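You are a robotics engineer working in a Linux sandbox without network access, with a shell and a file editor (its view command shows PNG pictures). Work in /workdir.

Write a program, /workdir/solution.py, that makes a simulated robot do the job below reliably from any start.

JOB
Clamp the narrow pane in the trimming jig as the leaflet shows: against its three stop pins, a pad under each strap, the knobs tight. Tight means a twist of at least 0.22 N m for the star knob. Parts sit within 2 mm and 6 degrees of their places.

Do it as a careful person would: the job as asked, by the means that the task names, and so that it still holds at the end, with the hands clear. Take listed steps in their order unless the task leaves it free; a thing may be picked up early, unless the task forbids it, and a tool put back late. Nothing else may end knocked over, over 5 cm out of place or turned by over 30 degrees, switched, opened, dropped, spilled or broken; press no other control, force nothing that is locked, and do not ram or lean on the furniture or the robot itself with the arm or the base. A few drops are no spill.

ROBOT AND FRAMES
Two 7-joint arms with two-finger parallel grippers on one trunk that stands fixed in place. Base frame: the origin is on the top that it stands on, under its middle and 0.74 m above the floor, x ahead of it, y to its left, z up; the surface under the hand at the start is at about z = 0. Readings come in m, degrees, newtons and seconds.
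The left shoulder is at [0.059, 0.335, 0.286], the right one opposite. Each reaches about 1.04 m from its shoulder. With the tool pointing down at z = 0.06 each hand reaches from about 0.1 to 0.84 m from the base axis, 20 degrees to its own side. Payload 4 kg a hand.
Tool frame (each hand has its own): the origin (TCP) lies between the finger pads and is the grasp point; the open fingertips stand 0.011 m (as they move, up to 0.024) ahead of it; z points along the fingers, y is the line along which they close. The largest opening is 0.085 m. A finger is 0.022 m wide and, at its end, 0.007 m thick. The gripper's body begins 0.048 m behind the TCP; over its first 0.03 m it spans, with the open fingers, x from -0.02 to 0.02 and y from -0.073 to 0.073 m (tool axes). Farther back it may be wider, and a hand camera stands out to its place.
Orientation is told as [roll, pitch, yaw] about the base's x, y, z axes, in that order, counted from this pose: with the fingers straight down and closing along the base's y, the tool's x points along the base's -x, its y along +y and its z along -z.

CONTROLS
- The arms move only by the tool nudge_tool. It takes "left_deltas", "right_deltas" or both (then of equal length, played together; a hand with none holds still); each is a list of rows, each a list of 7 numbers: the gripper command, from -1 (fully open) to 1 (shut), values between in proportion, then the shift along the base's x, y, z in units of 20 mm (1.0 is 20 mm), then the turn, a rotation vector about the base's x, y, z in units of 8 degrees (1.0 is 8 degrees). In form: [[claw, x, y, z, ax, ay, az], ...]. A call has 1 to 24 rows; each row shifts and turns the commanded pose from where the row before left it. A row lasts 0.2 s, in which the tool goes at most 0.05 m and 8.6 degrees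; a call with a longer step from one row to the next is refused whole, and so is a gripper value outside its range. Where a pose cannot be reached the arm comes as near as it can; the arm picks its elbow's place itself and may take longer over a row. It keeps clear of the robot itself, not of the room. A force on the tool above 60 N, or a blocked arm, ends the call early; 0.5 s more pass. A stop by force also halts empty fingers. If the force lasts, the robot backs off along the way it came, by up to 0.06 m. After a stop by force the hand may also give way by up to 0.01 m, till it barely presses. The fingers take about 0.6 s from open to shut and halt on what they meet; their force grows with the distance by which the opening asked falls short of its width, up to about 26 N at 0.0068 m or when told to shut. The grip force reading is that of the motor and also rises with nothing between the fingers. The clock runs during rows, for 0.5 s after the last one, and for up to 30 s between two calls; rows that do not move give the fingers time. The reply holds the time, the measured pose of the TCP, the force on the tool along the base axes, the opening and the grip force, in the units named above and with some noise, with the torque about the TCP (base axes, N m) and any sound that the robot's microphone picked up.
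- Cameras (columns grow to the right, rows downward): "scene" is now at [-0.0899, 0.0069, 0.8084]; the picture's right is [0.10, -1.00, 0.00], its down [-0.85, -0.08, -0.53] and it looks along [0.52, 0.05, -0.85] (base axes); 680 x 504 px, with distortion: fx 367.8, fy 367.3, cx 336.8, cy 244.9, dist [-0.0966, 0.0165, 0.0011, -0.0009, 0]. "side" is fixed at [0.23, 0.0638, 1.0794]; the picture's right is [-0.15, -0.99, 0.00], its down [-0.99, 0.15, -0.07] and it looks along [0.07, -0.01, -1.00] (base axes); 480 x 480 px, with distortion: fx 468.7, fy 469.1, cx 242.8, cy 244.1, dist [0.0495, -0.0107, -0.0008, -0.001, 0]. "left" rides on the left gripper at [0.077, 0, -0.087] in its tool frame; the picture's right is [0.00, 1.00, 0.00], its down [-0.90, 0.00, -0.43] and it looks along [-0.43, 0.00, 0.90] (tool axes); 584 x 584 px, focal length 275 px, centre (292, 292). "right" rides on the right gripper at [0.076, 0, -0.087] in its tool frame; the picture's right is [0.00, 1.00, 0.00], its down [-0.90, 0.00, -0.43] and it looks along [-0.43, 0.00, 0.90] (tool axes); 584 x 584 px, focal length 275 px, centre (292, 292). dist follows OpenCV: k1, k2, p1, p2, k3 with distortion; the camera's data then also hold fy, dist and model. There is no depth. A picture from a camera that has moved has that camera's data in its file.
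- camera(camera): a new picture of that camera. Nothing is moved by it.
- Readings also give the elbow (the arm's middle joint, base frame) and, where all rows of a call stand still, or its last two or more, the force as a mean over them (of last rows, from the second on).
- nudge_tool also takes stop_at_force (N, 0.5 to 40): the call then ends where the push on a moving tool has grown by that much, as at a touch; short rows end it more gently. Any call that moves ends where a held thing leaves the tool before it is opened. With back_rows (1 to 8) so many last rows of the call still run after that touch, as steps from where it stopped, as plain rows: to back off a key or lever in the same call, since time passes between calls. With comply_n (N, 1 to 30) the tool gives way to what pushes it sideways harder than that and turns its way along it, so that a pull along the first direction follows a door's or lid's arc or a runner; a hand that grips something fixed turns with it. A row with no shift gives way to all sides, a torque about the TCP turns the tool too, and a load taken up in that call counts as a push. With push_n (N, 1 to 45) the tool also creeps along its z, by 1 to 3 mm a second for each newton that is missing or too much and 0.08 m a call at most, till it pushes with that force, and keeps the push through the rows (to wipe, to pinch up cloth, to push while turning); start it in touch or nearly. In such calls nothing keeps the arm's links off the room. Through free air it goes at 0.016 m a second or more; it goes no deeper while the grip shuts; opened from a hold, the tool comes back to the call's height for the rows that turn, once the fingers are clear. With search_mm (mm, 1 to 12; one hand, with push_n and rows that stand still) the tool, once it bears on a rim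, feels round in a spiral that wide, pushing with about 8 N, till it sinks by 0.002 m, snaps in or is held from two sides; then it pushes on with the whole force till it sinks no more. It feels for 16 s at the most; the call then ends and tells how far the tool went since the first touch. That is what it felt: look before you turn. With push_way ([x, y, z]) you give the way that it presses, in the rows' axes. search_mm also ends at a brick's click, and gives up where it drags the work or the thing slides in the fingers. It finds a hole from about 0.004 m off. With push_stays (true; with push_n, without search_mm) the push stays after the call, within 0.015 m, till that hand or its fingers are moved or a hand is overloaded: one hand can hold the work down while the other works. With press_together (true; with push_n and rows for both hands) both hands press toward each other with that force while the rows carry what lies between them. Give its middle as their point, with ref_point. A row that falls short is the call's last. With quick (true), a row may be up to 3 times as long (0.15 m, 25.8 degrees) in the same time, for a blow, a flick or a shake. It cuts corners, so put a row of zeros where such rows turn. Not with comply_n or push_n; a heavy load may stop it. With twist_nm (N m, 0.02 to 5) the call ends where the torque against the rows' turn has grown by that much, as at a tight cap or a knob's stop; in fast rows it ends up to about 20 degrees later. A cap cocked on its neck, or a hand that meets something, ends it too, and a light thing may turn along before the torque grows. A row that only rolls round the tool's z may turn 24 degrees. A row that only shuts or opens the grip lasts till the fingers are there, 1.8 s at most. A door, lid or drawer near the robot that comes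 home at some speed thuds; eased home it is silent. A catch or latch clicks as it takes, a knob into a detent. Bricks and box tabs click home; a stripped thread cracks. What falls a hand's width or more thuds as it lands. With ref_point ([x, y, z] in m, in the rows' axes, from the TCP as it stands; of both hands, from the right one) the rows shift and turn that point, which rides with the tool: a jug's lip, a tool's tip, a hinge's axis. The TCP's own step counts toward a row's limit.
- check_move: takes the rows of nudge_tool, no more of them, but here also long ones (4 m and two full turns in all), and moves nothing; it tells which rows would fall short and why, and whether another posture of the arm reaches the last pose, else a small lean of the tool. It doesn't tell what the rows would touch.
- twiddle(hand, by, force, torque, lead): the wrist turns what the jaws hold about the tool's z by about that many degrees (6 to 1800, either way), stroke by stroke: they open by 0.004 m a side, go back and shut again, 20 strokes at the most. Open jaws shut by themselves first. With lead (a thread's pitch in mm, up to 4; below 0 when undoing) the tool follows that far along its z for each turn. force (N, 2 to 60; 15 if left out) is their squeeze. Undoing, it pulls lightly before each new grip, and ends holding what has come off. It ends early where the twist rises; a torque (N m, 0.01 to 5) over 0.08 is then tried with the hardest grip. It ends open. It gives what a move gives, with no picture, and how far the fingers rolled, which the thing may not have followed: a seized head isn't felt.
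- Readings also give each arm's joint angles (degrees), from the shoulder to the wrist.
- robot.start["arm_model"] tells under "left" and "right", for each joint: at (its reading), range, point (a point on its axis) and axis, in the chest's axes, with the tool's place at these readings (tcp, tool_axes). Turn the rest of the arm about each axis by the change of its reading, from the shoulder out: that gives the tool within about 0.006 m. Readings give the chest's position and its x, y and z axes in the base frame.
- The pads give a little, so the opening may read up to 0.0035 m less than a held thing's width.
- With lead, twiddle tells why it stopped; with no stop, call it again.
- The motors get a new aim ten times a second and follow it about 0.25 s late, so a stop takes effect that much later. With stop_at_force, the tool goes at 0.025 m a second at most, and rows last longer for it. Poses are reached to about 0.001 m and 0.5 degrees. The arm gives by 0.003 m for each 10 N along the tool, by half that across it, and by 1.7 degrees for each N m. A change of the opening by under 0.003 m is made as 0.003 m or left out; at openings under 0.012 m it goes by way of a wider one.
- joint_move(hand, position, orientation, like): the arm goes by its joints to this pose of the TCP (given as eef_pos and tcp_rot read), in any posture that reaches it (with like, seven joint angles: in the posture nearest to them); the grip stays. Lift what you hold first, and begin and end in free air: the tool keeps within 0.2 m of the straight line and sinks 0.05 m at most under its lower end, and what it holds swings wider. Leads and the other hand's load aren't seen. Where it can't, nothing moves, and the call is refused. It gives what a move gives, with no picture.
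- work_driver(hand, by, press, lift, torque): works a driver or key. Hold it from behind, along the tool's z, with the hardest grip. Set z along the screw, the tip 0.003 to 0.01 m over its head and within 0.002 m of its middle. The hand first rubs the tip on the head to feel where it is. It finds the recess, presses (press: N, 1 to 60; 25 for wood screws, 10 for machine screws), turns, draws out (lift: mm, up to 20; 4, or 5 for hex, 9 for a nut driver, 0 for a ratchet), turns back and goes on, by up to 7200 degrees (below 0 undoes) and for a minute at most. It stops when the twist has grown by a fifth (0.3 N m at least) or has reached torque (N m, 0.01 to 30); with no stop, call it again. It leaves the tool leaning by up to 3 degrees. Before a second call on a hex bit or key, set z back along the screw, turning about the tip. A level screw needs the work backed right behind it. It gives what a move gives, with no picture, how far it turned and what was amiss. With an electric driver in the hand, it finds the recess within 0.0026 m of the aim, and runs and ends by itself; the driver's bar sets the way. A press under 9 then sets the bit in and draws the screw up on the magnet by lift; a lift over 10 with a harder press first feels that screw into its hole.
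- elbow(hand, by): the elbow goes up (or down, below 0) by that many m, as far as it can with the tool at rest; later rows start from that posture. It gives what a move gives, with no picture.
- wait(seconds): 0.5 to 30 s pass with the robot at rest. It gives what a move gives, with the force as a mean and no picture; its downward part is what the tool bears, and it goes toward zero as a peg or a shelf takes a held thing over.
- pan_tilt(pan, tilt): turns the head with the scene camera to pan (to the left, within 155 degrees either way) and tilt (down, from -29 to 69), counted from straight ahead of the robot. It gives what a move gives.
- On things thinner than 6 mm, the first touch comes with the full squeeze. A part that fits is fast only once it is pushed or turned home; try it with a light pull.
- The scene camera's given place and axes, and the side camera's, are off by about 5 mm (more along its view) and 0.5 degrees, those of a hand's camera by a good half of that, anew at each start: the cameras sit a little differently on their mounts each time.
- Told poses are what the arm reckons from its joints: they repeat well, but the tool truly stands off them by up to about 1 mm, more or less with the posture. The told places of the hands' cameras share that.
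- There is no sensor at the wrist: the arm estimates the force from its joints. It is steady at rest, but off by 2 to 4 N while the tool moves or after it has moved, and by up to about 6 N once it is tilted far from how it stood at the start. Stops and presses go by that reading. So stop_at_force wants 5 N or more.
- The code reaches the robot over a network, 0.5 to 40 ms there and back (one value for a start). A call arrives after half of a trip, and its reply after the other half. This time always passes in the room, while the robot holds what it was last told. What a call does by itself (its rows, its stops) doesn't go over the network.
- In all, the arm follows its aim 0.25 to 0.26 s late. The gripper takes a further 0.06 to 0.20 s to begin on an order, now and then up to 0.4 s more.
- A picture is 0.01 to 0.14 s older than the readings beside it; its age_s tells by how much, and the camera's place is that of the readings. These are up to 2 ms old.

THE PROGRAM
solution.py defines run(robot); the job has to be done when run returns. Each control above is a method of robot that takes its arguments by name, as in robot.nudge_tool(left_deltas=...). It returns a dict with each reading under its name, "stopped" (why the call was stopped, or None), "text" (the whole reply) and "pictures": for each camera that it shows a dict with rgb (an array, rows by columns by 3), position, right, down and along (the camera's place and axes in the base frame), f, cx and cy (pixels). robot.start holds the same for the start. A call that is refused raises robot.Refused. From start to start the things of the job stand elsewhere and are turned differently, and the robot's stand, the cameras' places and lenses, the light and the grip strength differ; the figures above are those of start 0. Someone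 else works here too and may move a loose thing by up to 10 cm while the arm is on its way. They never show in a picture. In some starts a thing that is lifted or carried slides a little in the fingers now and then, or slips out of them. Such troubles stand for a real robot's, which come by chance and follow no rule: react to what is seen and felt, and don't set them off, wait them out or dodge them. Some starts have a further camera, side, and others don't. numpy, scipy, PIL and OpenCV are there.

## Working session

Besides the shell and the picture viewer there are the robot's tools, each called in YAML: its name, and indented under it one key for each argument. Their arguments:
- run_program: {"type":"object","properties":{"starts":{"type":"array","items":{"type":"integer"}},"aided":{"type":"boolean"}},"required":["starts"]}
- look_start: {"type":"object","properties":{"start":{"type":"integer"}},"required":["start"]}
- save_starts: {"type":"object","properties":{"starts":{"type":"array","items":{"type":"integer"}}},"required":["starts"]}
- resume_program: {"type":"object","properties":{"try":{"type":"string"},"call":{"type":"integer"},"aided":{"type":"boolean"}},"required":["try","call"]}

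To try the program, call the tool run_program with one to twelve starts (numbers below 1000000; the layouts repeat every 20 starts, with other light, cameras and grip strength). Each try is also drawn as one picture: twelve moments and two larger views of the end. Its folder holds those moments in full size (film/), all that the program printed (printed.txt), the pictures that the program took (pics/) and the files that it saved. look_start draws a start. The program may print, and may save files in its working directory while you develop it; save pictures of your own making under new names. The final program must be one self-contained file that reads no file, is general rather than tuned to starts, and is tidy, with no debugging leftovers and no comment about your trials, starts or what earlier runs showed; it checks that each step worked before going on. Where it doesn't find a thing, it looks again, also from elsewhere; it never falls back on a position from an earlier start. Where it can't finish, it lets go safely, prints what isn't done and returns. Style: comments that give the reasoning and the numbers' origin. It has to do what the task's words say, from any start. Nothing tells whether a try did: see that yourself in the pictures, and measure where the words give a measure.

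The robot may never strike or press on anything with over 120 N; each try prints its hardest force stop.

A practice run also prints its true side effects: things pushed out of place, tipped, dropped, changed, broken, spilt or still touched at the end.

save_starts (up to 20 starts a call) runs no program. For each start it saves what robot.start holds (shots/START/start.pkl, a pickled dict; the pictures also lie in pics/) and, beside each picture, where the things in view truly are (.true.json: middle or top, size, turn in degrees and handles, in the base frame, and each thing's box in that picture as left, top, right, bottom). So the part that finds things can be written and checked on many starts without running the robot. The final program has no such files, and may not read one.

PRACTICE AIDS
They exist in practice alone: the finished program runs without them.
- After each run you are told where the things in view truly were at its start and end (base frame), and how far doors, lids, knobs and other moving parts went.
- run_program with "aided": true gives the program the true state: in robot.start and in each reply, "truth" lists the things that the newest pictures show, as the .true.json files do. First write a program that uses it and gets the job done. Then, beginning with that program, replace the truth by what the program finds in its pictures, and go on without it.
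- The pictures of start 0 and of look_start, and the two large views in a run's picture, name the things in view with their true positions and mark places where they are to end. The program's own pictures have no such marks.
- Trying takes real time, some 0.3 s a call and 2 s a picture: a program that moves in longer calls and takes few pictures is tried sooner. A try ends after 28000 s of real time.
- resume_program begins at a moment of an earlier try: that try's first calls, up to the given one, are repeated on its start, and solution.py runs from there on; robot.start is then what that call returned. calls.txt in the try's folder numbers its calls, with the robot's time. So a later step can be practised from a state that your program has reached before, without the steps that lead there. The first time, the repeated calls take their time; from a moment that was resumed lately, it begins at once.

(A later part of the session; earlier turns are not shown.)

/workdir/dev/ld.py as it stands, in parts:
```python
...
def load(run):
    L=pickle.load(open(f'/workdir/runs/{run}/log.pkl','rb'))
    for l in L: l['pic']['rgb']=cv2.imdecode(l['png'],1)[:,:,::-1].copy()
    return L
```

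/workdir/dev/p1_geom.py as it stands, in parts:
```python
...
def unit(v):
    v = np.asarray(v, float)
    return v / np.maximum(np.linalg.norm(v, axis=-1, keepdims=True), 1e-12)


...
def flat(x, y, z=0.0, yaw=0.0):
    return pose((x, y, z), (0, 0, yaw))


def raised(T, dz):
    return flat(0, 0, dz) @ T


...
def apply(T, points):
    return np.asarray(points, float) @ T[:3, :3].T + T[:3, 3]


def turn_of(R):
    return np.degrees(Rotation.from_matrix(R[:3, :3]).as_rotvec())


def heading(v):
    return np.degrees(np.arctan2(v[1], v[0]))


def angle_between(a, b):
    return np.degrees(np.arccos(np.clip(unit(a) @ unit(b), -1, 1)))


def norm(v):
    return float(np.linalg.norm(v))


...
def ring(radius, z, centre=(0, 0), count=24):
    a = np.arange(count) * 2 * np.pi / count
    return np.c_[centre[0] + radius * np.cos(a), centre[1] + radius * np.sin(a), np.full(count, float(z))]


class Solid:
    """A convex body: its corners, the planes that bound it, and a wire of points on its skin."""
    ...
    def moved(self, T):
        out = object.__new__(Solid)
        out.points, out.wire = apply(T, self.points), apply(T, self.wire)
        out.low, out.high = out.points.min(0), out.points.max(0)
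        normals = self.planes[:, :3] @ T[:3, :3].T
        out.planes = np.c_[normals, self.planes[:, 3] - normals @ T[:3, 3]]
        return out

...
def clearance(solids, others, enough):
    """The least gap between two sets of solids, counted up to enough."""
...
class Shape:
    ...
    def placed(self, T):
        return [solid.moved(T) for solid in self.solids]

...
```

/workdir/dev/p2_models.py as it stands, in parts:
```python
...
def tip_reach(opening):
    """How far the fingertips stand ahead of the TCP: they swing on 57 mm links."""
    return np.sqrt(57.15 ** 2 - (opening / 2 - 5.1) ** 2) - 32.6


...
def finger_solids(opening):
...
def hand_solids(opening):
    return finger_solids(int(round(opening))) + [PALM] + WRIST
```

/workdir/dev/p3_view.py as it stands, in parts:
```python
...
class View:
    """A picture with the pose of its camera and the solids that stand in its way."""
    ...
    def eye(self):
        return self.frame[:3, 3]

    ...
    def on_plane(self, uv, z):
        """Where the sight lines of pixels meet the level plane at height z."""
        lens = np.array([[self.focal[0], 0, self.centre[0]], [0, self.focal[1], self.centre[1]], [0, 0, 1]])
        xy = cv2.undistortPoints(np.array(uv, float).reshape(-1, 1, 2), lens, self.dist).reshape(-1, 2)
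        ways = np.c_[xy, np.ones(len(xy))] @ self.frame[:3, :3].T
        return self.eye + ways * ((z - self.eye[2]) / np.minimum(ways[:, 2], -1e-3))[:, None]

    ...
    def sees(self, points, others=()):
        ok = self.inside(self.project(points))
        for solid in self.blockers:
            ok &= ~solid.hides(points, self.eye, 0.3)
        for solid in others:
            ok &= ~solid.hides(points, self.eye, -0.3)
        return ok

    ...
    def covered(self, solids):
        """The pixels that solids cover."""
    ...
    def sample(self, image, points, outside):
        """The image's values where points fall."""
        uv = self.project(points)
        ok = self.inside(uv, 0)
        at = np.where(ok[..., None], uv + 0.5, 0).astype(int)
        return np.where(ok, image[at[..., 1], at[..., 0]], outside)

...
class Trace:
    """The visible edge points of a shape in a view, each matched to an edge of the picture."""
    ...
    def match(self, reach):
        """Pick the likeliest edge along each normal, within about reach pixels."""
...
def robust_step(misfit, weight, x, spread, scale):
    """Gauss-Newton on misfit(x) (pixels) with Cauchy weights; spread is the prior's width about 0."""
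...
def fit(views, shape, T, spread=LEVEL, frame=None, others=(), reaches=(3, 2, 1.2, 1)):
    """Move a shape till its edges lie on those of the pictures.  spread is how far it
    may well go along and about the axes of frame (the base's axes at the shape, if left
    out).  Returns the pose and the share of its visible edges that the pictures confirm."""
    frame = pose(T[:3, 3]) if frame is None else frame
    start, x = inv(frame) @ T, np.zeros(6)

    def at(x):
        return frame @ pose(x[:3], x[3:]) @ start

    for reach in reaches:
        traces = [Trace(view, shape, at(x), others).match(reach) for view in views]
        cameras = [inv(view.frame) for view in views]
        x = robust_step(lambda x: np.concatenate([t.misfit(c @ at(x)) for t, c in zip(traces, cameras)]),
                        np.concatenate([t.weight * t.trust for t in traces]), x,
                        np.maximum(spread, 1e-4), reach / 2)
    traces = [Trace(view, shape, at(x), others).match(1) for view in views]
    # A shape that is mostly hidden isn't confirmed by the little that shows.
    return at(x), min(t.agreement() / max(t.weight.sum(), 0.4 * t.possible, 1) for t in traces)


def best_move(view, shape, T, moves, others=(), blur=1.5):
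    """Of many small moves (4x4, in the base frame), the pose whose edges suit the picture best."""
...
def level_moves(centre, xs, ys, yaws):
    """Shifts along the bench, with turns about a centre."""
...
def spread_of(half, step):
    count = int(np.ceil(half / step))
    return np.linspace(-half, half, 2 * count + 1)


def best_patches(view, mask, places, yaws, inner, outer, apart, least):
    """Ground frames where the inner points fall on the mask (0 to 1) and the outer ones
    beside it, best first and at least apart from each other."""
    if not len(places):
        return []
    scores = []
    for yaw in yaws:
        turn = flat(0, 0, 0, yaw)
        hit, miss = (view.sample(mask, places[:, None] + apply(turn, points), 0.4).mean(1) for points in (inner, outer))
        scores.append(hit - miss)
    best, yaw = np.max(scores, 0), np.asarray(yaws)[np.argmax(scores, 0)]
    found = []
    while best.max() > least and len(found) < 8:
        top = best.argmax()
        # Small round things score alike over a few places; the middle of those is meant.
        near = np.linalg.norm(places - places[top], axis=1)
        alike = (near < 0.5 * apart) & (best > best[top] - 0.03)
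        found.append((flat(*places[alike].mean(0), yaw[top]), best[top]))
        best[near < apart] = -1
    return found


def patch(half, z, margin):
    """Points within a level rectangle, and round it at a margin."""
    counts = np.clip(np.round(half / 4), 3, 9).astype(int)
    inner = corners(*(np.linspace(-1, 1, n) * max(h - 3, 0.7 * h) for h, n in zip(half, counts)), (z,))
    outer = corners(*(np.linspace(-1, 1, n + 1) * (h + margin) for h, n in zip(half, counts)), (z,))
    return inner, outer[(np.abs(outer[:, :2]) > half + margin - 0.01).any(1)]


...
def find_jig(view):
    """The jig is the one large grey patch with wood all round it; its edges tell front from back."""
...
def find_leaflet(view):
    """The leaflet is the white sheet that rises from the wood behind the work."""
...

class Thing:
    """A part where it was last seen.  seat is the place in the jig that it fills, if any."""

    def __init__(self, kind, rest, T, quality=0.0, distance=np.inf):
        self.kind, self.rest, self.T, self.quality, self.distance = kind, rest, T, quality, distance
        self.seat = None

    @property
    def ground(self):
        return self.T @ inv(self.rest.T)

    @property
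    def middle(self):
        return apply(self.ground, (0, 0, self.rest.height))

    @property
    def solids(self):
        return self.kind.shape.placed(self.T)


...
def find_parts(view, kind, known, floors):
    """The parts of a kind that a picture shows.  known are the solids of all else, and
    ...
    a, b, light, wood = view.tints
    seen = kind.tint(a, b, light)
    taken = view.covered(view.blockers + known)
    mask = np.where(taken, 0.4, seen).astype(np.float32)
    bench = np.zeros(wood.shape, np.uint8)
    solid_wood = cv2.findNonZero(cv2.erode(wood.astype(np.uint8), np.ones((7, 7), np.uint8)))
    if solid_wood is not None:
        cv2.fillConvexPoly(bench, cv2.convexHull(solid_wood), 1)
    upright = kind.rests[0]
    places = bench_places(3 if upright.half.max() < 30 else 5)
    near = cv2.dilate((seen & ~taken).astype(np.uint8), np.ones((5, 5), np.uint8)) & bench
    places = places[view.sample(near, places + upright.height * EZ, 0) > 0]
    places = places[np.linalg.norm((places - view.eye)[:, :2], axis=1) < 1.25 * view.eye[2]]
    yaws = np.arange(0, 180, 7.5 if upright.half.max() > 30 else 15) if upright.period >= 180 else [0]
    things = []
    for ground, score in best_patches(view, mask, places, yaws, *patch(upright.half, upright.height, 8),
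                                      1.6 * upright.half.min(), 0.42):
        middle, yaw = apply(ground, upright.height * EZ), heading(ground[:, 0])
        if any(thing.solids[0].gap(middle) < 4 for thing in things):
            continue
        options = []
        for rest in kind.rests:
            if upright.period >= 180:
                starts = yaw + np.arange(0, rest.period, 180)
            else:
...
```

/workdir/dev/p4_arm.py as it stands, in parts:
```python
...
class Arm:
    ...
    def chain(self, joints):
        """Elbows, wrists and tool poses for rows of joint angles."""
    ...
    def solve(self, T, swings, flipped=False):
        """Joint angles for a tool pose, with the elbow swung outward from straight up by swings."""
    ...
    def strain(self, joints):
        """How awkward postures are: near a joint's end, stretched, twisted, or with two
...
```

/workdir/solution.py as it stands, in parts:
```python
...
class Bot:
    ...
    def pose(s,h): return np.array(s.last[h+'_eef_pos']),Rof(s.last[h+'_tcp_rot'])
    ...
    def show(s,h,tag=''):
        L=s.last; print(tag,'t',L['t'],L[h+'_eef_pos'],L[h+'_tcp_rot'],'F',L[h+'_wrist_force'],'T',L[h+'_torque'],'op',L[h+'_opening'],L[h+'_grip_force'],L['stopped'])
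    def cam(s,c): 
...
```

```bash
cd /workdir; python3 - <<'E'
s=open('/workdir/dev/p3_view.py').read()
s=s.replace('''def best_patches(view, mask, places, yaws, inner, outer, apart, least):
    """Ground frames where the inner points fall on the mask (0 to 1) and the outer ones
    beside it, best first and at least apart from each other."""
    if not len(places):
        return []
''','''def best_patches(view, mask, places, yaws, inner, outer, apart, least):
    """Ground frames where the inner points fall on the mask (0 to 1) and the outer ones
    on wood, best first and at least apart from each other."""
    if not len(places):
        return []
    a, b, light, _ = view.tints
    bare = (a + b > -0.2) & (a < 0.15) & (light < 0.2)
    beside = np.where(mask > 0, mask, np.where(bare, 0, 0.7))
''').replace('''        hit, miss = (view.sample(mask, places[:, None] + apply(turn, points), 0.4).mean(1) for points in (inner, outer))
''','''        hit, miss = (view.sample(image, places[:, None] + apply(turn, points), 0.4).mean(1)
                     for image, points in ((mask, inner), (beside, outer)))
''')
s=s.replace('''    upright = kind.rests[0]
    places = bench''','''    mask *= bench
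    upright = kind.rests[0]
    places = bench''').replace("1.6 * upright.half.min(), 0.42)","1.6 * upright.half.min(), 0.45)")
s=s.replace('''class Thing:''','''def find_clutter(view, known):
    """Solids round the blue things (tape roll, tape measure) that share the bench."""
    a, b, light, _ = view.tints
    blue = ((b < -0.65) & ~view.covered(view.blockers + known)).astype(np.uint8)
    count, _, stats, centres = cv2.connectedComponentsWithStats(cv2.dilate(blue, np.ones((5, 5), np.uint8)))
    spots = [view.on_plane(centres[k], 25)[0] for k in range(1, count) if stats[k, cv2.CC_STAT_AREA] > 60]
    return [Solid(np.vstack([ring(62, z, spot, 12) for z in (0, 70)]), 10.0) for spot in spots if 250 < spot[0] < 900]


class Thing:''').replace("        self.seat = None\n","        self.seat = None\n        self.score = 0.0\n")
open('/workdir/dev/p3_view.py','w').write(s)
E
cat > dev/p5_hand.py <<'E'

# ----------------------------------------------------------------------------
# One hand: moving it, gripping, and looking through its camera.
# ----------------------------------------------------------------------------
DOWN = pose(turn=(0, 180, 0))  # the tool at rest: fingers down, closing along the base's y


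class Trouble(Exception):
    """A step didn't work out; the job looks at how things stand and tries again."""


class Hand:
    def __init__(self, side, robot, readings):
        self.side, self.robot, self.readings = side, robot, readings
        self.arm = Arm(robot.start["arm_model"][side], 1000 * np.array(readings["chest position"]))
        self.aim = self.tool         # rows count from the commanded pose, not the reached one
        self.asked = self.opening
        self.mount = None            # the camera's true pose in its told frame
        self.load = self.grasp = None  # the thing held, and its pose in the tool's frame

    def reading(self, name):
        return np.array(self.readings[f"{self.side}_{name}"], float)

    @property
    def tool(self):
        T = pose(1000 * self.reading("eef_pos"))
        T[:3, :3] = Rotation.from_euler("xyz", self.reading("tcp_rot"), degrees=True).as_matrix() @ DOWN[:3, :3]
        return T

    @property
    def joints(self):
        return self.reading("joint angles")

    @property
    def opening(self):
        return 1000 * float(self.reading("opening"))

    @property
    def force(self):
        return self.reading("wrist_force")

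    def solids(self):
        tool = self.tool
        return [solid.moved(tool) for solid in hand_solids(self.opening)] + self.arm.links(self.joints)

    def note(self, reply):
        self.readings.update(reply)
        return reply

    def rows(self, target, step, still=0):
        shift, turn = target[:3, 3] - self.aim[:3, 3], turn_of(target @ inv(self.aim))
        count = int(np.ceil(max(norm(shift) / step, norm(turn) / 6, 1)))
        claw = float(np.clip(1 - 2 * self.asked / OPEN, -1, 1))
        return [[claw, *map(float, shift / count / 20), *map(float, turn / count / 8)]] * count + [[claw] + [0.0] * 6] * still

    def move(self, target, step=20.0, still=0, **options):
        """Go straight to a pose in rows of step mm.  Returns why the move was stopped, or None."""
        rows = self.rows(target, step, still)
        for first in range(0, len(rows), 24):
            reply = self.note(self.robot.nudge_tool(**{f"{self.side}_deltas": rows[first:first + 24]}, **options))
            if reply["stopped"]:
                self.aim = self.tool
                return reply["stopped"]
        self.aim = target
        # The arm gives 0.3 mm a newton at most, so a larger miss means that it fell short.
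        if norm(self.tool[:3, 3] - target[:3, 3]) > 4 + 0.3 * norm(self.force) or options.keys() & {"push_n", "comply_n"}:
            self.aim = self.tool
            return None if options.keys() & {"push_n", "comply_n"} else "fell short"
        return None

    def shift(self, by, **options):
        return self.move(pose(by) @ self.aim, **options)

    def settle(self, target, point, within=0.3, tries=6):
        """Bring a point (tool's frame) to where it would be at the target pose.  The joints
        stick by up to 1 mm, so the aim is corrected by what is still missing."""
        for _ in range(tries):
            miss = apply(target, point) - apply(self.tool, point)
            twist = turn_of(target @ inv(self.tool))
            print("      settle", miss.round(2), twist.round(2))
            if norm(miss[:2]) < within and abs(miss[2]) < 1 and norm(twist) < 0.6:
                return
            about = pose(apply(self.aim, point))
            if self.move(pose(miss) @ about @ pose(turn=twist * (norm(twist) > 0.4)) @ inv(about) @ self.aim,
                         step=8, still=1, stop_at_force=10):
                raise Trouble("the hand met something while lining up")

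    def grip(self, opening):
        self.asked = opening
        self.move(self.aim)

    def hop(self, target, joints):
        roll, pitch, yaw = Rotation.from_matrix(target[:3, :3] @ DOWN[:3, :3].T).as_euler("xyz", degrees=True)
        reply = self.note(self.robot.joint_move(
            hand=self.side, position=[float(v) / 1000 for v in target[:3, 3]],
            orientation=[float(roll), float(pitch), float(yaw)], like=[float(v) for v in joints]))
        print("      hop", target[:3, 3].round(), joints.round(), "off", (self.joints - joints).round(), (self.tool[:3, 3] - target[:3, 3]).round(1), reply["t"])
        self.aim = self.tool if reply["stopped"] else target
        if reply["stopped"]:
            raise Trouble(f"the {self.side} arm was stopped on its way: {reply['stopped']}")

E
cat > dev/p6_world.py <<'E'

# ----------------------------------------------------------------------------
# The bench as it was last seen, and the ways across it.
# ----------------------------------------------------------------------------
SWINGS = np.array([15.0, 5, 25, 35, 50, -5, -15, -25, -40])
CARRY = 52.0  # fingers and loads travel this high: 12 mm over a pin that stands in its block


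class Bench:
    def __init__(self, robot):
        self.robot = robot
        self.readings = dict(robot.start)
        self.hands = [Hand(side, robot, self.readings) for side in ("left", "right")]
        self.jig = self.leaflet = None
        self.clutter, self.things = [], []

    def other(self, hand):
        return self.hands[hand is self.hands[0]]

    # ---- what stands where ----

    def fixtures(self):
        return ((JIG.placed(self.jig) if self.jig is not None else [])
                + (LEAFLET.placed(self.leaflet) if self.leaflet is not None else []) + self.clutter)

    def standing(self, but=None):
        return self.fixtures() + [solid for thing in self.things if thing is not but for solid in thing.solids]

    def loose(self, kind):
        return sorted((thing for thing in self.things if thing.kind is kind and thing.seat is None),
                      key=lambda thing: -thing.quality - thing.score)

    def floors(self, kind, rest, point):
        """The heights on which a part may stand at a point."""
        if kind is PIN and rest is PIN.rests[0]:
            for block in self.loose(BLOCK):
                if min(norm((apply(block.T, (0, y, 0)) - point)[:2]) for y in BLOCK_HOLES) < 18:
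                    return [20 - SHANK]
        return [0.0]

    def look(self, hand=None):
        """A picture from a hand's camera, or from the head's."""
        name = hand.side if hand else "scene"
        blockers = list(TRUNK)
        for each in self.hands:
            if each is hand:
                blockers += [s.moved(hand.tool) for s in finger_solids(round(hand.opening)) + [PALM]]
                blockers += hand.arm.links(hand.joints)[:1]
            else:
                blockers += each.solids()
        view = View(self.robot.camera(camera=name)["pictures"][name], blockers)
        if hand and hand.mount is not None:
            view.frame = view.told @ hand.mount
        return view

    def notice(self, view):
        """Bring the loose things that a picture takes in up to date."""
        known = self.fixtures() + [s for thing in self.things if thing.seat is not None for s in thing.solids]
        known += [s for hand in self.hands if hand.load for s in hand.load.kind.shape.placed(hand.tool @ hand.grasp)]
        blocks = []
        for kind in KINDS:
            found = [thing for thing in find_parts(view, kind, known + (blocks if kind is not PIN else []), self.floors)
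                     if thing.quality > 0.55 and thing.quality + thing.score > 1.25]
            for old in self.loose(kind):
                leeway = 0.03 * (old.distance + norm(old.middle - view.eye))
                twin = min(found, key=lambda thing: norm(thing.middle - old.middle), default=None)
                apart = norm(twin.middle - old.middle) if twin else np.inf
                if apart < leeway / 2 and old.distance < 0.6 * twin.distance:
                    found.remove(twin)  # the earlier, nearer sight of it is the better one
                elif apart < 10 + leeway or self.plainly_shows(view, old, known):
                    self.things.remove(old)
            self.things += found
            (blocks if kind is BLOCK else known).extend(s for thing in self.loose(kind) for s in thing.solids)

    @staticmethod
    def plainly_shows(view, thing, known):
        outline = apply(thing.ground, np.vstack(patch(thing.rest.half, thing.rest.height, 4)))
        return (norm((thing.middle - view.eye)[:2]) < view.eye[2] and norm(thing.middle - view.eye) < 1.5 * thing.distance + 150
                and view.sees(outline, known).mean() > 0.8)

    def refit_jig(self, view, hand):
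        """The jig as this hand sees it from where it is, which takes out the arm's own error."""
        hiding = [s for thing in self.things for s in thing.solids]
        if hand.load:
            hiding += hand.load.kind.shape.placed(hand.tool @ hand.grasp)
        T, quality = fit([view], JIG, self.jig, (1, 1, 0.3, 0, 0, 0.2), others=hiding)
        print("      jig", (T[:3, 3] - self.jig[:3, 3]).round(2), round(heading(T[:, 0]), 2), round(quality, 2))
        return T if quality > 0.25 else self.jig

    # ---- postures and ways ----

    def room(self, hand, joints, tools):
        """The least gap of an arm, in a row of postures, to the robot's other parts and the leaflet."""
        elbows, wrists, _ = hand.arm.chain(joints)
        shares = np.linspace(0, 1, 8)[:, None, None]
        links = np.vstack([(elbows + shares * (wrists - elbows)).reshape(-1, 3),
                           (elbows + 0.6 * shares * (hand.arm.shoulder - elbows)).reshape(-1, 3)])
        skin = np.vstack([solid.points for solid in hand_solids(hand.opening)] + [solid.wire[::3] for solid in WRIST])
        skin = (skin @ tools[:, :3, :3].transpose(0, 2, 1) + tools[:, None, :3, 3]).reshape(-1, 3)
        body = TRUNK + self.other(hand).solids()
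        body = [s for s in body if (s.low < np.maximum(skin.max(0), links.max(0)) + 100).all()
                and (s.high > np.minimum(skin.min(0), links.min(0)) - 100).all()]
        if self.leaflet is not None:
            body += LEAFLET.placed(self.leaflet)
        gaps = [min(solid.gap(links).min() - 54, solid.gap(skin).min()) for solid in body]
        return min(gaps + [hand.arm.links(joints[0])[0].gap(skin).min(), links[:, 2].min() - 130])

    def posture(self, hand, *targets):
        """The easiest posture at the first of some tool poses that also serves for the
        others, and its cost; (None, inf) where there is none."""
        options = []
        for flipped in (False, True):
            sets = np.array([hand.arm.solve(T, SWINGS, flipped) for T in targets])
            cost = np.max([hand.arm.strain(joints) for joints in sets], 0) + np.abs(SWINGS - 15) / 40
            cost[np.abs(sets - sets[0]).max((0, 2)) > 60] = np.inf
            options += zip(cost, sets.transpose(1, 0, 2))
        for cost, joints in sorted(options, key=lambda option: option[0])[:5]:
            if cost < np.inf:
                room = self.room(hand, joints, np.array(targets))
                if room > 15:
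                    return joints[0], cost + max(40 - room, 0) / 10
        return None, np.inf

    def hops(self, hand, target, joints, vias):
        """Poses and postures along straight legs, close enough that moving by the joints
        keeps near the line.  The last joint turns evenly, so it never has to pass its end."""
        start, first = hand.tool, hand.joints
        line = [start[:3, 3], *vias, target[:3, 3]]
        places = [a + (b - a) * k / count for a, b in zip(line, line[1:])
                  for count in [int(norm(b - a) / 170) + 1] for k in range(1, count + 1)]
        hops = [(start, first)]
        for k, place in enumerate(places[:-1]):
            share = (k + 1) / len(places)
            wish = hops[-1][1] + (joints - hops[-1][1]) / (len(places) - k)
            axis = unit(start[:3, 2] + share * (target[:3, 2] - start[:3, 2]))
            T = pose(place, angle_between(-EZ, axis) * unit(np.cross(-EZ, axis))) @ DOWN
            sets = np.vstack([hand.arm.solve(T, SWINGS, flipped) for flipped in (False, True)])
            sets[:, 6] = wish[6]
            cost = hand.arm.strain(sets) + np.abs(sets - wish).sum(1) / 60
            if cost.min() == np.inf:
                return None
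            T[:3, :3] = hand.arm.chain(sets[cost.argmin()])[2][0, :3, :3]
            hops.append((T, sets[cost.argmin()]))
        return hops + [(target, joints)]

    def is_free(self, hand, hops):
        """Whether the hand, its load and the arm pass everything on these hops."""
        path, tools = [], []
        for (Ta, a), (Tb, b) in zip(hops, hops[1:]):
            shares = np.linspace(0, 1, int(norm(Tb[:3, 3] - Ta[:3, 3]) / 12 + np.abs(b - a).max() / 8) + 2)[:, None]
            joints = a + shares * (b - a)
            T = hand.arm.chain(joints)[2]
            T[:, :3, 3] += (1 - shares) * (Ta[:3, 3] - T[0, :3, 3]) + shares * (Tb[:3, 3] - T[-1, :3, 3])
            path.append(joints)
            tools.append(T)
        path, tools = np.vstack(path), np.vstack(tools)
        skin = [solid.wire[::2] for solid in hand_solids(hand.opening)]
        if hand.load:
            skin += [solid.wire for solid in hand.load.kind.shape.placed(hand.grasp)]
        skin = np.vstack(skin) @ tools[:, :3, :3].transpose(0, 2, 1) + tools[:, None, :3, 3]
        # The ends are where they are; the way between may not come nearer than they do.
        if skin[..., 2].min() < min(CARRY - 6, skin[[0, -1], :, 2].min() - 2):
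            return False
        low = skin[skin[..., 2] < 95]
        for solid in self.standing():
            near = low[((low > solid.low - 8) & (low < solid.high + 8)).all(1)]
            if len(near) and solid.gap(near).min() < min(8, solid.gap(skin[[0, -1]]).min() - 1):
                return False
        ends = self.room(hand, path[[0, -1]], tools[[0, -1]])
        return self.room(hand, path, tools) > min(30, ends - 5)

    def travel(self, hand, target, joints=None):
        """Take a hand through free air to a pose, by the shortest and lowest way that is free."""
        if joints is None:
            joints, _ = self.posture(hand, target)
            if joints is None:
                raise Trouble(f"the {hand.side} arm has no posture for {target[:3, 3].round()}")
        a, b = hand.tool[:3, 3], target[:3, 3]
        level = max(a[2], b[2])
        ways = [[]] + [[np.r_[a[:2], z], np.r_[b[:2], z]] for z in (level + 15, level + 45)]
        ways += [[np.array([x, y, z])] for x in (220.0, 320, 420) for y in np.arange(-700.0, 701, 100) for z in (level + 10, level + 90)]
        ways += [[np.r_[a[:2], z], *via, np.r_[b[:2], z]] for z in (230, 350)
                 for via in [[]] + [[np.array([380, y, z])] for y in (-400, 0, 400)]]
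        refusals = 0
        for vias in sorted(ways, key=lambda vias: np.linalg.norm(np.diff([a, *vias, b], axis=0), axis=1).sum() + 40 * len(vias))[:70]:
            hops = self.hops(hand, target, joints, vias)
            if hops and self.is_free(hand, hops):
                try:
                    for hop in hops[1:]:
                        hand.hop(*hop)
                    return
                except self.robot.Refused as refusal:
                    print("      refused", refusal)
                    refusals += 1
                    if refusals > 3:
                        break
        raise Trouble(f"the {hand.side} arm found no free way to {b.round()}")

    def park(self, hand):
        """Out to its own side, above everything on the bench and clear of the other arm's work."""
        place = hand.arm.shoulder + (230, 330 * hand.arm.outward, 50)
        if norm(hand.tool[:3, 3] - place) > 30:
            self.go_any_yaw(hand, place)

    def go_any_yaw(self, hand, place):
        options = []
        for yaw in range(0, 360, 30):
            T = flat(*place, yaw) @ DOWN
            joints, cost = self.posture(hand, T)
            if joints is not None:
                options.append((cost + abs(joints[6] - hand.joints[6]) / 200, yaw, T, joints))
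        if not options:
            raise Trouble(f"the {hand.side} arm can't reach {np.round(place)}")
        self.travel(hand, *min(options)[2:])

    def calibrate(self, hand):
        """The camera sits some 3 mm and 0.3 degrees off its told place.  Seen with the wrist
        at four turns, the jig stays put only under the camera's true place."""
        self.park(self.other(hand))
        self.go_any_yaw(hand, apply(self.jig, (0, 0, 135)))
        traces = []
        turns = np.array([-135, -45, 45, 135]) * (1 if hand.joints[6] < 0 else -1)
        for turn in turns:
            joints = np.r_[hand.joints[:6], turn]
            hand.hop(hand.aim @ pose(turn=(0, 0, (turn - hand.joints[6]) * hand.arm.signs[6])), joints)
            hand.move(hand.aim, still=1)
            view = self.look(hand)
            T = self.jig if traces else find_jig(view)
            if T is not None:
                T, _ = best_move(view, JIG, T, level_moves(T[:3, 3], spread_of(10, 1.5), spread_of(10, 1.5), spread_of(1, 0.5)))
                T, quality = fit([view], JIG, T, (5, 5, 5, 1, 1, 1), reaches=(5, 3, 2, 1.2, 1))
                print("      cal view", T[:3, 3].round(1), round(quality, 2))
                if quality > 0.5:
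                    traces.append(Trace(view, JIG, T).match(1))
                    self.jig = flat(*T[:2, 3], PLATE, heading(T[:, 0]))
        if len(traces) < 3:
            raise Trouble(f"the {hand.side} camera didn't see the jig well enough")

        def poses(x):
            return pose(x[:3], x[3:6]), self.jig @ flat(x[6], x[7], 0, x[8])

        def misfit(x):
            mount, jig = poses(x)
            return np.concatenate([t.misfit(inv(t.view.told @ mount) @ jig) for t in traces])

        x = np.zeros(9)
        for scale in (20, 3, 0.5, 0.5):
            x = robust_step(misfit, np.concatenate([t.weight * t.trust for t in traces]), x, (4, 4, 4, 0.5, 0.5, 0.5, 9, 9, 3), scale)
        print("   cal", hand.side, x.round(2), np.median(np.abs(misfit(x))).round(2), poses(x)[1][:3, 3].round(2))
        if np.median(np.abs(misfit(x))) > 0.6:
            raise Trouble(f"the {hand.side} camera's views of the jig don't agree")
        hand.mount, self.jig = poses(x)

E
cat > dev/p7_job.py <<'E'

# ----------------------------------------------------------------------------
# The job.
# ----------------------------------------------------------------------------
# How each kind is gripped when upright: the part's point between the fingers, the height of
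# the fingertips over its underside, the width, and the turns about z at which it may be taken.
GRIPS = {
    PIN: ((0, 0, 25), 17.0, 18.0, range(0, 360, 30)),
    PANE: ((0, 0, 6), 2.0, 54.0, (90, 270)),
    PAD: ((0, 0, 8), 5.5, 28.0, (90, 270)),
    STRAP: ((-2, 0, 7), 2.0, 22.0, (0, 180)),
    KNOB: ((0, 0, 16), 9.0, 31.0, range(0, 360, 60)),
}
IN_HAND = (3, 0.3, 3, 0.5, 8, 0.5)


class Job:
    def __init__(self, robot):
        self.robot, self.bench = robot, Bench(robot)

    def get_ready(self):
        bench = self.bench
        for hand in bench.hands:
            hand.move(raised(hand.aim, max(340 - hand.aim[2, 3], 0)))
        for hand in sorted(bench.hands, key=lambda hand: -abs(hand.tool[1, 3])):
            bench.park(hand)
        bench.readings.update(self.robot.pan_tilt(pan=0, tilt=62))
        view = bench.look()
        bench.jig, bench.leaflet = find_jig(view), find_leaflet(view)
        bench.clutter = find_clutter(view, bench.fixtures())
        seen = bench.jig
        for hand in bench.hands[::-1]:
            bench.calibrate(hand)
        view.frame = pose((bench.jig - seen)[:3, 3] * (1, 1, 0)) @ view.frame
        bench.leaflet = find_leaflet(view)
        bench.notice(view)
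        for t in bench.things: print("   ", t.kind.name, t.rest.name, t.middle.round(), round(t.score, 2), round(t.quality, 2))

    def grasps(self, thing):
        point, tips, width, yaws = GRIPS[thing.kind]
        for yaw in yaws:
            yield inv(flat(point[0], point[1], tips + tip_reach(width), yaw) @ DOWN), width

    def plan_pick(self, thing):
        bench, options = self.bench, []
        others = bench.standing(thing)
        for grasp, width in self.grasps(thing):
            T = thing.T @ inv(grasp)
            gap = clearance([s.moved(T) for s in hand_solids(width + 10)], others, 10)
            if gap > 1:
                for hand in bench.hands:
                    joints, cost = bench.posture(hand, raised(T, 80), T)
                    if joints is not None:
                        cost += (10 - gap) / 3 + np.abs(joints - hand.joints).sum() / 400
                        options.append((cost, len(options), hand, grasp, width, joints))
        if not options:
            raise Trouble(f"no hand can get at the {thing.kind.name}")
        return min(options)[2:]

    def pick(self, kind):
        bench = self.bench
        thing = [t for t in bench.loose(kind) if t.rest is kind.rests[0]][0]
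        for _ in range(4):
            hand, grasp, width, joints = self.plan_pick(thing)
            bench.park(bench.other(hand))
            bench.travel(hand, raised(thing.T @ inv(grasp), 80), joints)
            hand.grip(OPEN)
            high = bench.look(hand)
            bench.notice(high)
            was, thing = thing, min(bench.loose(kind), key=lambda t: norm(t.middle - thing.middle))
            print("   seen", kind.name, thing.rest.name, thing.middle.round(1), round(heading(thing.T[:, 0]), 1), round(thing.quality, 2))
            if norm(thing.middle - was.middle) < 25:
                break
        grasp = min((g for g, _ in self.grasps(thing)), key=lambda g: norm(turn_of(thing.T @ inv(g) @ inv(hand.tool))))
        hand.asked = width + 12
        hand.move(raised(thing.T @ inv(grasp), 25), still=1)
        low = bench.look(hand)
        T, quality = fit([high, low], kind.shape, thing.T, (5, 5, 2, 0, 0, 5 * (kind is not PIN)), others=bench.standing(thing))
        print("   two views", (T - thing.T)[:3, 3].round(2), round(quality, 2))
        thing.T = T
        target = T @ inv(grasp)
        print("   down", hand.move(target, step=8, stop_at_force=8))
        hand.settle(target, (0, 0, 15), 0.5, 3)
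        hand.grip(0)
        hand.move(hand.aim, still=1)
        print("   gripped", hand.opening, hand.reading("grip_force"), hand.force)
        bench.things.remove(thing)
        hand.load, hand.grasp = thing, inv(hand.tool) @ thing.T
        self.check_load(hand, bench.look(hand))
        hand.shift((0, 0, CARRY + 4 - thing.T[2, 3]), step=12, still=1)
        self.check_load(hand, bench.look(hand))
        return hand

    def check_load(self, hand, view):
        tool, thing = hand.tool, hand.load
        T, quality = fit([view], thing.kind.shape, tool @ hand.grasp, IN_HAND, tool @ pose((0, 0, 18)))
        change = inv(tool) @ T @ inv(hand.grasp)
        print("      load", (apply(change, (0, 0, 18)) - (0, 0, 18)).round(2), turn_of(change).round(2), round(quality, 2), hand.opening)
        hand.grasp = inv(tool) @ T

    def bring(self, hand, seat, height, turns):
        """Carry the load to over its seat; returns the seat turned as the load will be put."""
        bench, options = self.bench, []
        others = bench.standing()
        for yaw in turns:
            goal = seat @ flat(0, 0, 0, yaw)
            T = bench.jig @ goal @ inv(hand.grasp)
            gap = clearance([s.moved(T) for s in hand_solids(hand.opening + 8)], others, 8)
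            joints, cost = bench.posture(hand, raised(T, height), T)
            if gap > -1 and joints is not None:
                options.append((cost + (8 - gap) / 3 + abs(joints[6] - hand.joints[6]) / 300, yaw, goal, raised(T, height), joints))
        _, _, goal, T, joints = min(options)
        bench.travel(hand, T, joints)
        hand.move(hand.aim, still=1)
        self.check_load(hand, bench.look(hand))
        return goal

    def line_up(self, hand, goal, height):
        bench = self.bench
        hand.move(raised(bench.jig @ goal @ inv(hand.grasp), height + 4), step=10, still=1)
        view = bench.look(hand)
        self.check_load(hand, view)
        target = bench.refit_jig(view, hand) @ goal @ inv(hand.grasp)
        hand.settle(raised(target, height), hand.grasp[:3, 3])
        return target

    def report(self, hand, target, tag):
        print("   ", tag, (apply(hand.tool, hand.grasp[:3, 3]) - apply(target, hand.grasp[:3, 3])).round(2), "F", hand.force, hand.reading("torque"), hand.opening, hand.readings["stopped"], [l for l in hand.readings["text"].split("\n") if not l.startswith(("t:", "left", "right", "chest", "head"))])

    def let_go(self, hand, seat, by=8):
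        bench, thing = self.bench, hand.load
        thing.T, thing.seat = hand.tool @ hand.grasp, seat
        hand.grip(hand.opening + by)
        hand.load = None
        bench.things.append(thing)
        hand.move(raised(hand.aim, 120 - hand.aim[2, 3]), step=12)
        hand.grip(OPEN)
        view = bench.look(hand)
        jig = bench.refit_jig(view, hand)
        T, quality = fit([view], thing.kind.shape, thing.T, (3, 3, 0.3, 0, 0, 5), others=bench.standing(thing))
        print("   seated", thing.kind.name, (inv(jig @ seat) @ T)[:3, 3].round(2), round(heading((inv(jig) @ T)[:, 0]), 1), round(quality, 2))
        thing.T = T

    def run(self):
        self.get_ready()
        for hole in HOLES:
            hand = self.pick(PIN)
            seat = flat(*hole, -SHANK)
            goal = self.bring(hand, seat, 52, range(0, 360, 15))
            target = self.line_up(hand, goal, SHANK + 2)
            hand.shift((0, 0, -6), step=2, stop_at_force=6); self.report(hand, target, "in")
            hand.shift((0, 0, target[2, 3] - hand.tool[2, 3] - 1.5), step=3, stop_at_force=8); self.report(hand, target, "home")
            self.let_go(hand, seat)
        hand = self.pick(PANE)
        goal = self.bring(hand, flat(2.5, -2.5), 60, (0, 180))
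        target = self.line_up(hand, goal, 23)
        hand.shift((0, 0, -22.5), step=4, stop_at_force=8); self.report(hand, target, "down")
        hand.shift((-3.2, 3.2, 0), step=1, stop_at_force=10); self.report(hand, target, "against")
        hand.shift((0, 0, -1.2), step=1); self.report(hand, target, "rest")
        self.let_go(hand, flat(0, 0))
        for _, y in STUDS:
            hand = self.pick(PAD)
            seat = flat(0, y, GLASS)
            goal = self.bring(hand, seat, 50, (0, 180))
            target = self.line_up(hand, goal, 5)
            hand.shift((0, 0, -7), step=2, stop_at_force=6); self.report(hand, target, "down")
            self.let_go(hand, seat, 6)
        for stud in STUDS:
            hand = self.pick(STRAP)
            seat = flat(*stud, HEEL)
            goal = self.bring(hand, seat, 45, (0,))
            target = self.line_up(hand, goal, STUD_TOP - HEEL + 2)
            hand.shift((0, 0, -8), step=2, stop_at_force=6); self.report(hand, target, "on")
            hand.shift((0, 0, target[2, 3] - hand.tool[2, 3] - 1.5), step=4, stop_at_force=8); self.report(hand, target, "home")
            self.let_go(hand, seat)
        for stud in STUDS:
            hand = self.pick(KNOB)
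            seat = flat(*stud, STUD_TOP)
            goal = self.bring(hand, seat, 20, range(0, 360, 30))
            target = self.line_up(hand, goal, 2)
            hand.shift((0, 0, -6), step=1, stop_at_force=6); self.report(hand, target, "on")
            for _ in range(6):
                r = hand.note(self.robot.twiddle(hand=hand.side, by=720, lead=1.25, torque=0.3)); hand.aim = hand.tool
                self.report(hand, target, "twiddle"); print(hand.joints)
                self.bench.look(hand)
            hand.asked = hand.opening
            self.let_go(hand, flat(*stud, STRAP_TOP))
        for hand in self.bench.hands:
            self.bench.park(hand)


def run(robot):
    Job(robot).run()
E
cat > dev/p8_dev.py <<'E'


# ---- development only ----
import pickle, time
_run = run
class Recorder:
    def __init__(s, robot):
        s.r, s.start, s.Refused, s.log, s.last, s.n = robot, robot.start, robot.Refused, [], dict(robot.start), 0
    def __getattr__(s, name):
        def call(**kw):
            s.n += 1
            r = getattr(s.r, name)(**kw)
            s.last.update(r)
            if name == 'camera':
                s.log.append(dict(n=s.n, cam=kw['camera'], read={k: v for k, v in s.last.items() if k not in ('pictures', 'text', 'arm_model')}))
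                print('      [pic %d call %d]' % (len(s.log) - 1, s.n))
            return r
        return call
def run(robot):
    np.set_printoptions(suppress=True, linewidth=200)
    rec = Recorder(robot); t0 = time.time(); c0 = time.process_time()
    try: _run(rec)
    finally:
        pickle.dump(dict(log=rec.log, arm_model=robot.start.get('arm_model')), open('log.pkl', 'wb'))
        print('real %.0f cpu %.0f' % (time.time() - t0, time.process_time() - c0))
E
cat > build.sh <<'E'
cd /workdir; cat dev/p[1-8]_*.py > solution.py; python3 -c "import ast;ast.parse(open('solution.py').read())"
E
sh build.sh; python3 dev/t_detect.py scene,left 8 16 | cut -c1-600
```

```text
== 8 jig [ 317.4 -205.1   24.9] 0.6 leaflet err (array([20.2, -7.1]), np.float64(0.8)) t 1.5 fk 4.5
  scene 1.9s block(13,1|0.79,0.96) pane(13,-0|0.98,0.69) FALSE:pane(566,86|0.51,0.29) FALSE:pane(548,42|0.49,0.29) pin(13,0|0.89,0.96) pin(13,0|0.89,0.95) pin(13,0|0.83,0.94) pad(16,1|0.98,0.77) FALSE:strap(24,1|0.89,0.86) FALSE:strap(20,0|0.89,0.87) FALSE:strap(768,115|0.67,0.60)on its side FALSE:strap(802,59|0.66,0.48) FALSE:strap(762,-50|0.65,0.45) FALSE:strap(704,-90|0.63,0.44) MISS:strap MISS:strap
  left 1.9s block(3,-0|0.94,0.93) FALSE:pane(526,-60|0.53,0.22) pin(3,0|0.89,0.95) pin(3,0|0.89,0.95) pin(3,0|0.89,0.90) strap(5,-0|0.89,0.84) FALSE:strap(732,-31|0.68,0.48)on its other side strap(5,-0|0.67,0.71) FALSE:strap(706,120|0.64,0.43)on its other side FALSE:strap(741,-42|0.61,0.56)on its side
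== 16 jig [351.6   6.1  22.5] -0.1 leaflet err (array([1.6, 8.2]), np.float64(-0.8)) t 2.3 fk 9.1
  scene 2.5s block(8,-0|0.70,0.90) pane(7,0|0.95,0.65) FALSE:pane(603,-25|0.53,0.29) FALSE:pane(861,27|0.47,0.38) pin(8,0|0.81,0.93) pin(8,0|0.72,0.94) pin(7,0|0.61,0.95) knob(7,-2|1.00,0.79) knob(7,-5|0.94,0.78) pad(6,0|1.00,0.82) pad(6,1|0.95,0.86) strap(5,-0|0.96,0.78) strap(9,5|0.83,0.64) FALSE:strap(747,-141|0.67,0.55) FALSE:strap(687,-150|0.64,0.69)on its other side
  left 1.7s block(3,-0|0.83,0.90) FALSE:pane(591,-44|0.51,0.26) FALSE:pane(562,31|0.48,0.35) pin(5,0|0.89,0.97) pin(3,0|0.89,0.93) pin(3,0|0.89,0.97) pad(5,0|0.89,0.93) strap(5,-0|0.96,0.92) strap(4,0|0.77,0.77) FALSE:strap(330,107|0.73,0.60)upside down FALSE:strap(701,-125|0.68,0.60)on its side FALSE:strap(689,62|0.60,0.34)
```

run_program:
  starts: [0]

```text
start 0: the program crashed; ended at 198 s after 139 calls; force stops 0; side effects: none; picture: runs/004_start0/film.png
truly, at the start (base frame, m): stop pin middle [0.623, 0.27, 0.017], turned -155.0 degrees; stop pin middle [0.467, 0.415, 0.017], turned 75.0 degrees; stop pin middle [0.341, 0.265, 0.017], turned 166.0 degrees; narrow framed pane middle [0.208, 0.266, 0.005], turned -80.0 degrees; plywood pad middle [0.214, 0.067, 0.006], turned 170.0 degrees; short clamp strap middle [0.424, -0.09, 0.006], turned -36.0 degrees; plywood pad middle [0.265, -0.182, 0.006], turned 146.0 degrees; short clamp strap middle [0.305, -0.061, 0.006], turned -93.0 degrees; star knob middle [0.25, -0.293, 0.011], turned 73.0 degrees; star knob middle [0.345, -0.218, 0.011], turned -38.0 degrees; leaflet middle [0.602, -0.023, 0.133], turned -91.0 degrees; pin block middle [0.405, 0.37, 0.01], turned -90.0 degrees
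truly, at the end (base frame, m): stop pin middle [0.319, 0.15, 0.023], turned 160.0 degrees; stop pin middle [0.491, 0.343, 0.009], turned 19.0 degrees; stop pin middle [0.355, 0.184, 0.023], turned 151.0 degrees; narrow framed pane middle [0.208, 0.266, 0.005], turned -80.0 degrees; plywood pad middle [0.214, 0.067, 0.006], turned 170.0 degrees; short clamp strap middle [0.424, -0.09, 0.006], turned -36.0 degrees; plywood pad middle [0.265, -0.182, 0.006], turned 146.0 degrees; short clamp strap middle [0.305, -0.061, 0.006], turned -93.0 degrees; star knob middle [0.25, -0.293, 0.011], turned 73.0 degrees; star knob middle [0.345, -0.218, 0.011], turned -38.0 degrees; leaflet middle [0.602, -0.023, 0.133], turned -91.0 degrees; pin block middle [0.405, 0.37, 0.01], turned -90.0 degrees

   seated stop pin [-0.52 -0.41 -1.18] -45.1 0.96
      hop [393. 282. 121.] [-19.  24. -36. 122.  21.  40. -99.] off [-1.  1. -1. -1.  1.  0. -1.] [ 0.1  0.1 -0.4] 173.1
      hop [468. 414. 121.] [-32.  31. -29. 108.  20.  46. -98.] off [ 1.  1.  2. -1. -1. -0.  2.] [ 0.3  0.6 -0. ] 174.4
      [pic 23 call 116]
   seen stop pin upright [467.2 414.5  24. ] 0.0 0.96
      [pic 24 call 118]
   two views [0.   0.38 0.98] 0.06
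   down None
      settle [ 0.19 -0.41  0.3 ] [ 0.2 -0.   0.1]
   gripped 0.0 20.6 [-0.4  0.9 -0.9]
      [pic 25 call 122]
      load [ 0.37 -0.    0.19] [ 0.    0.99 -0.  ] 0.01 0.0
      [pic 26 call 124]
      load [-0.22 -0.   -0.11] [ 0.   -0.57  0.  ] 0.0 0.0
      hop [417. 293.  98.] [-17.  28. -31. 120.  23.  38. -97.] off [ 1.  0.  2. -1. -0. -0.  1.] [-0.4  0.   0.1] 183.9
      hop [368. 172.  99.] [  3.  27. -32. 122.  23.  37. -98.] off [-0.  1.  1. -1.  0. -0.  0.] [ 0.  -0.2  0.3] 185.5
      hop [318.  50.  99.] [ 26.  30. -29. 116.  22.  40. -98.] off [ 1.  1.  1. -1.  1. -0. -0.] [-0.4 -0.5 -0.4] 187.2
      [pic 27 call 129]
      load [-0.18 -0.   -0.1 ] [ 0.   -0.46  0.  ] 0.0 0.0
      [pic 28 call 131]
      load [ 1.   -0.    0.48] [ 0.    2.57 -0.  ] 0.04 0.0
      jig [ 0.25 -0.24  0.03] -0.32 0.85
      settle [-1.48 -1.39 -3.78] [-1.15  2.02 -0.12]
      settle [-0.57  0.13  0.04] [-0.18  0.51 -0.12]
      settle [0.12 0.12 0.04] [-0.18 -0.3   0.3 ]
    in [-0.92  0.58  9.66] F [ 0.   0.9 -0.7] [ 0.06 -0.13  0.15] 0.0 None []
    home [-0.72  0.28 -1.64] F [-0.8  0.6  0. ] [ 0.08 -0.28  0.16] 0.0 None []
      [pic 29 call 139]
      jig [ 0.22 -0.15 -0.04] -0.31 0.88
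   seated stop pin [-2.01  0.76 -1.56] -60.3 0.13
real 139 cpu 14
Traceback (most recent call last):
  File "solution.py", line 1430, in run
    try: _run(rec)
         ~~~~^^^^^
  File "solution.py", line 1408, in run
    Job(robot).run()
    ~~~~~~~~~~~~~~^^
  File "solution.py", line 1369, in run
    hand = self.pick(PANE)
  File "solution.py", line 1279, in pick
    hand, grasp, width, joints = self.plan_pick(thing)
                                 ~~~~~~~~~~~~~~^^^^^^^
  File "solution.py", line 1272, in plan_pick
    raise Trouble(f"no hand can get at the {thing.kind.name}")
<run_path>.Trouble: no hand can get at the pane
```

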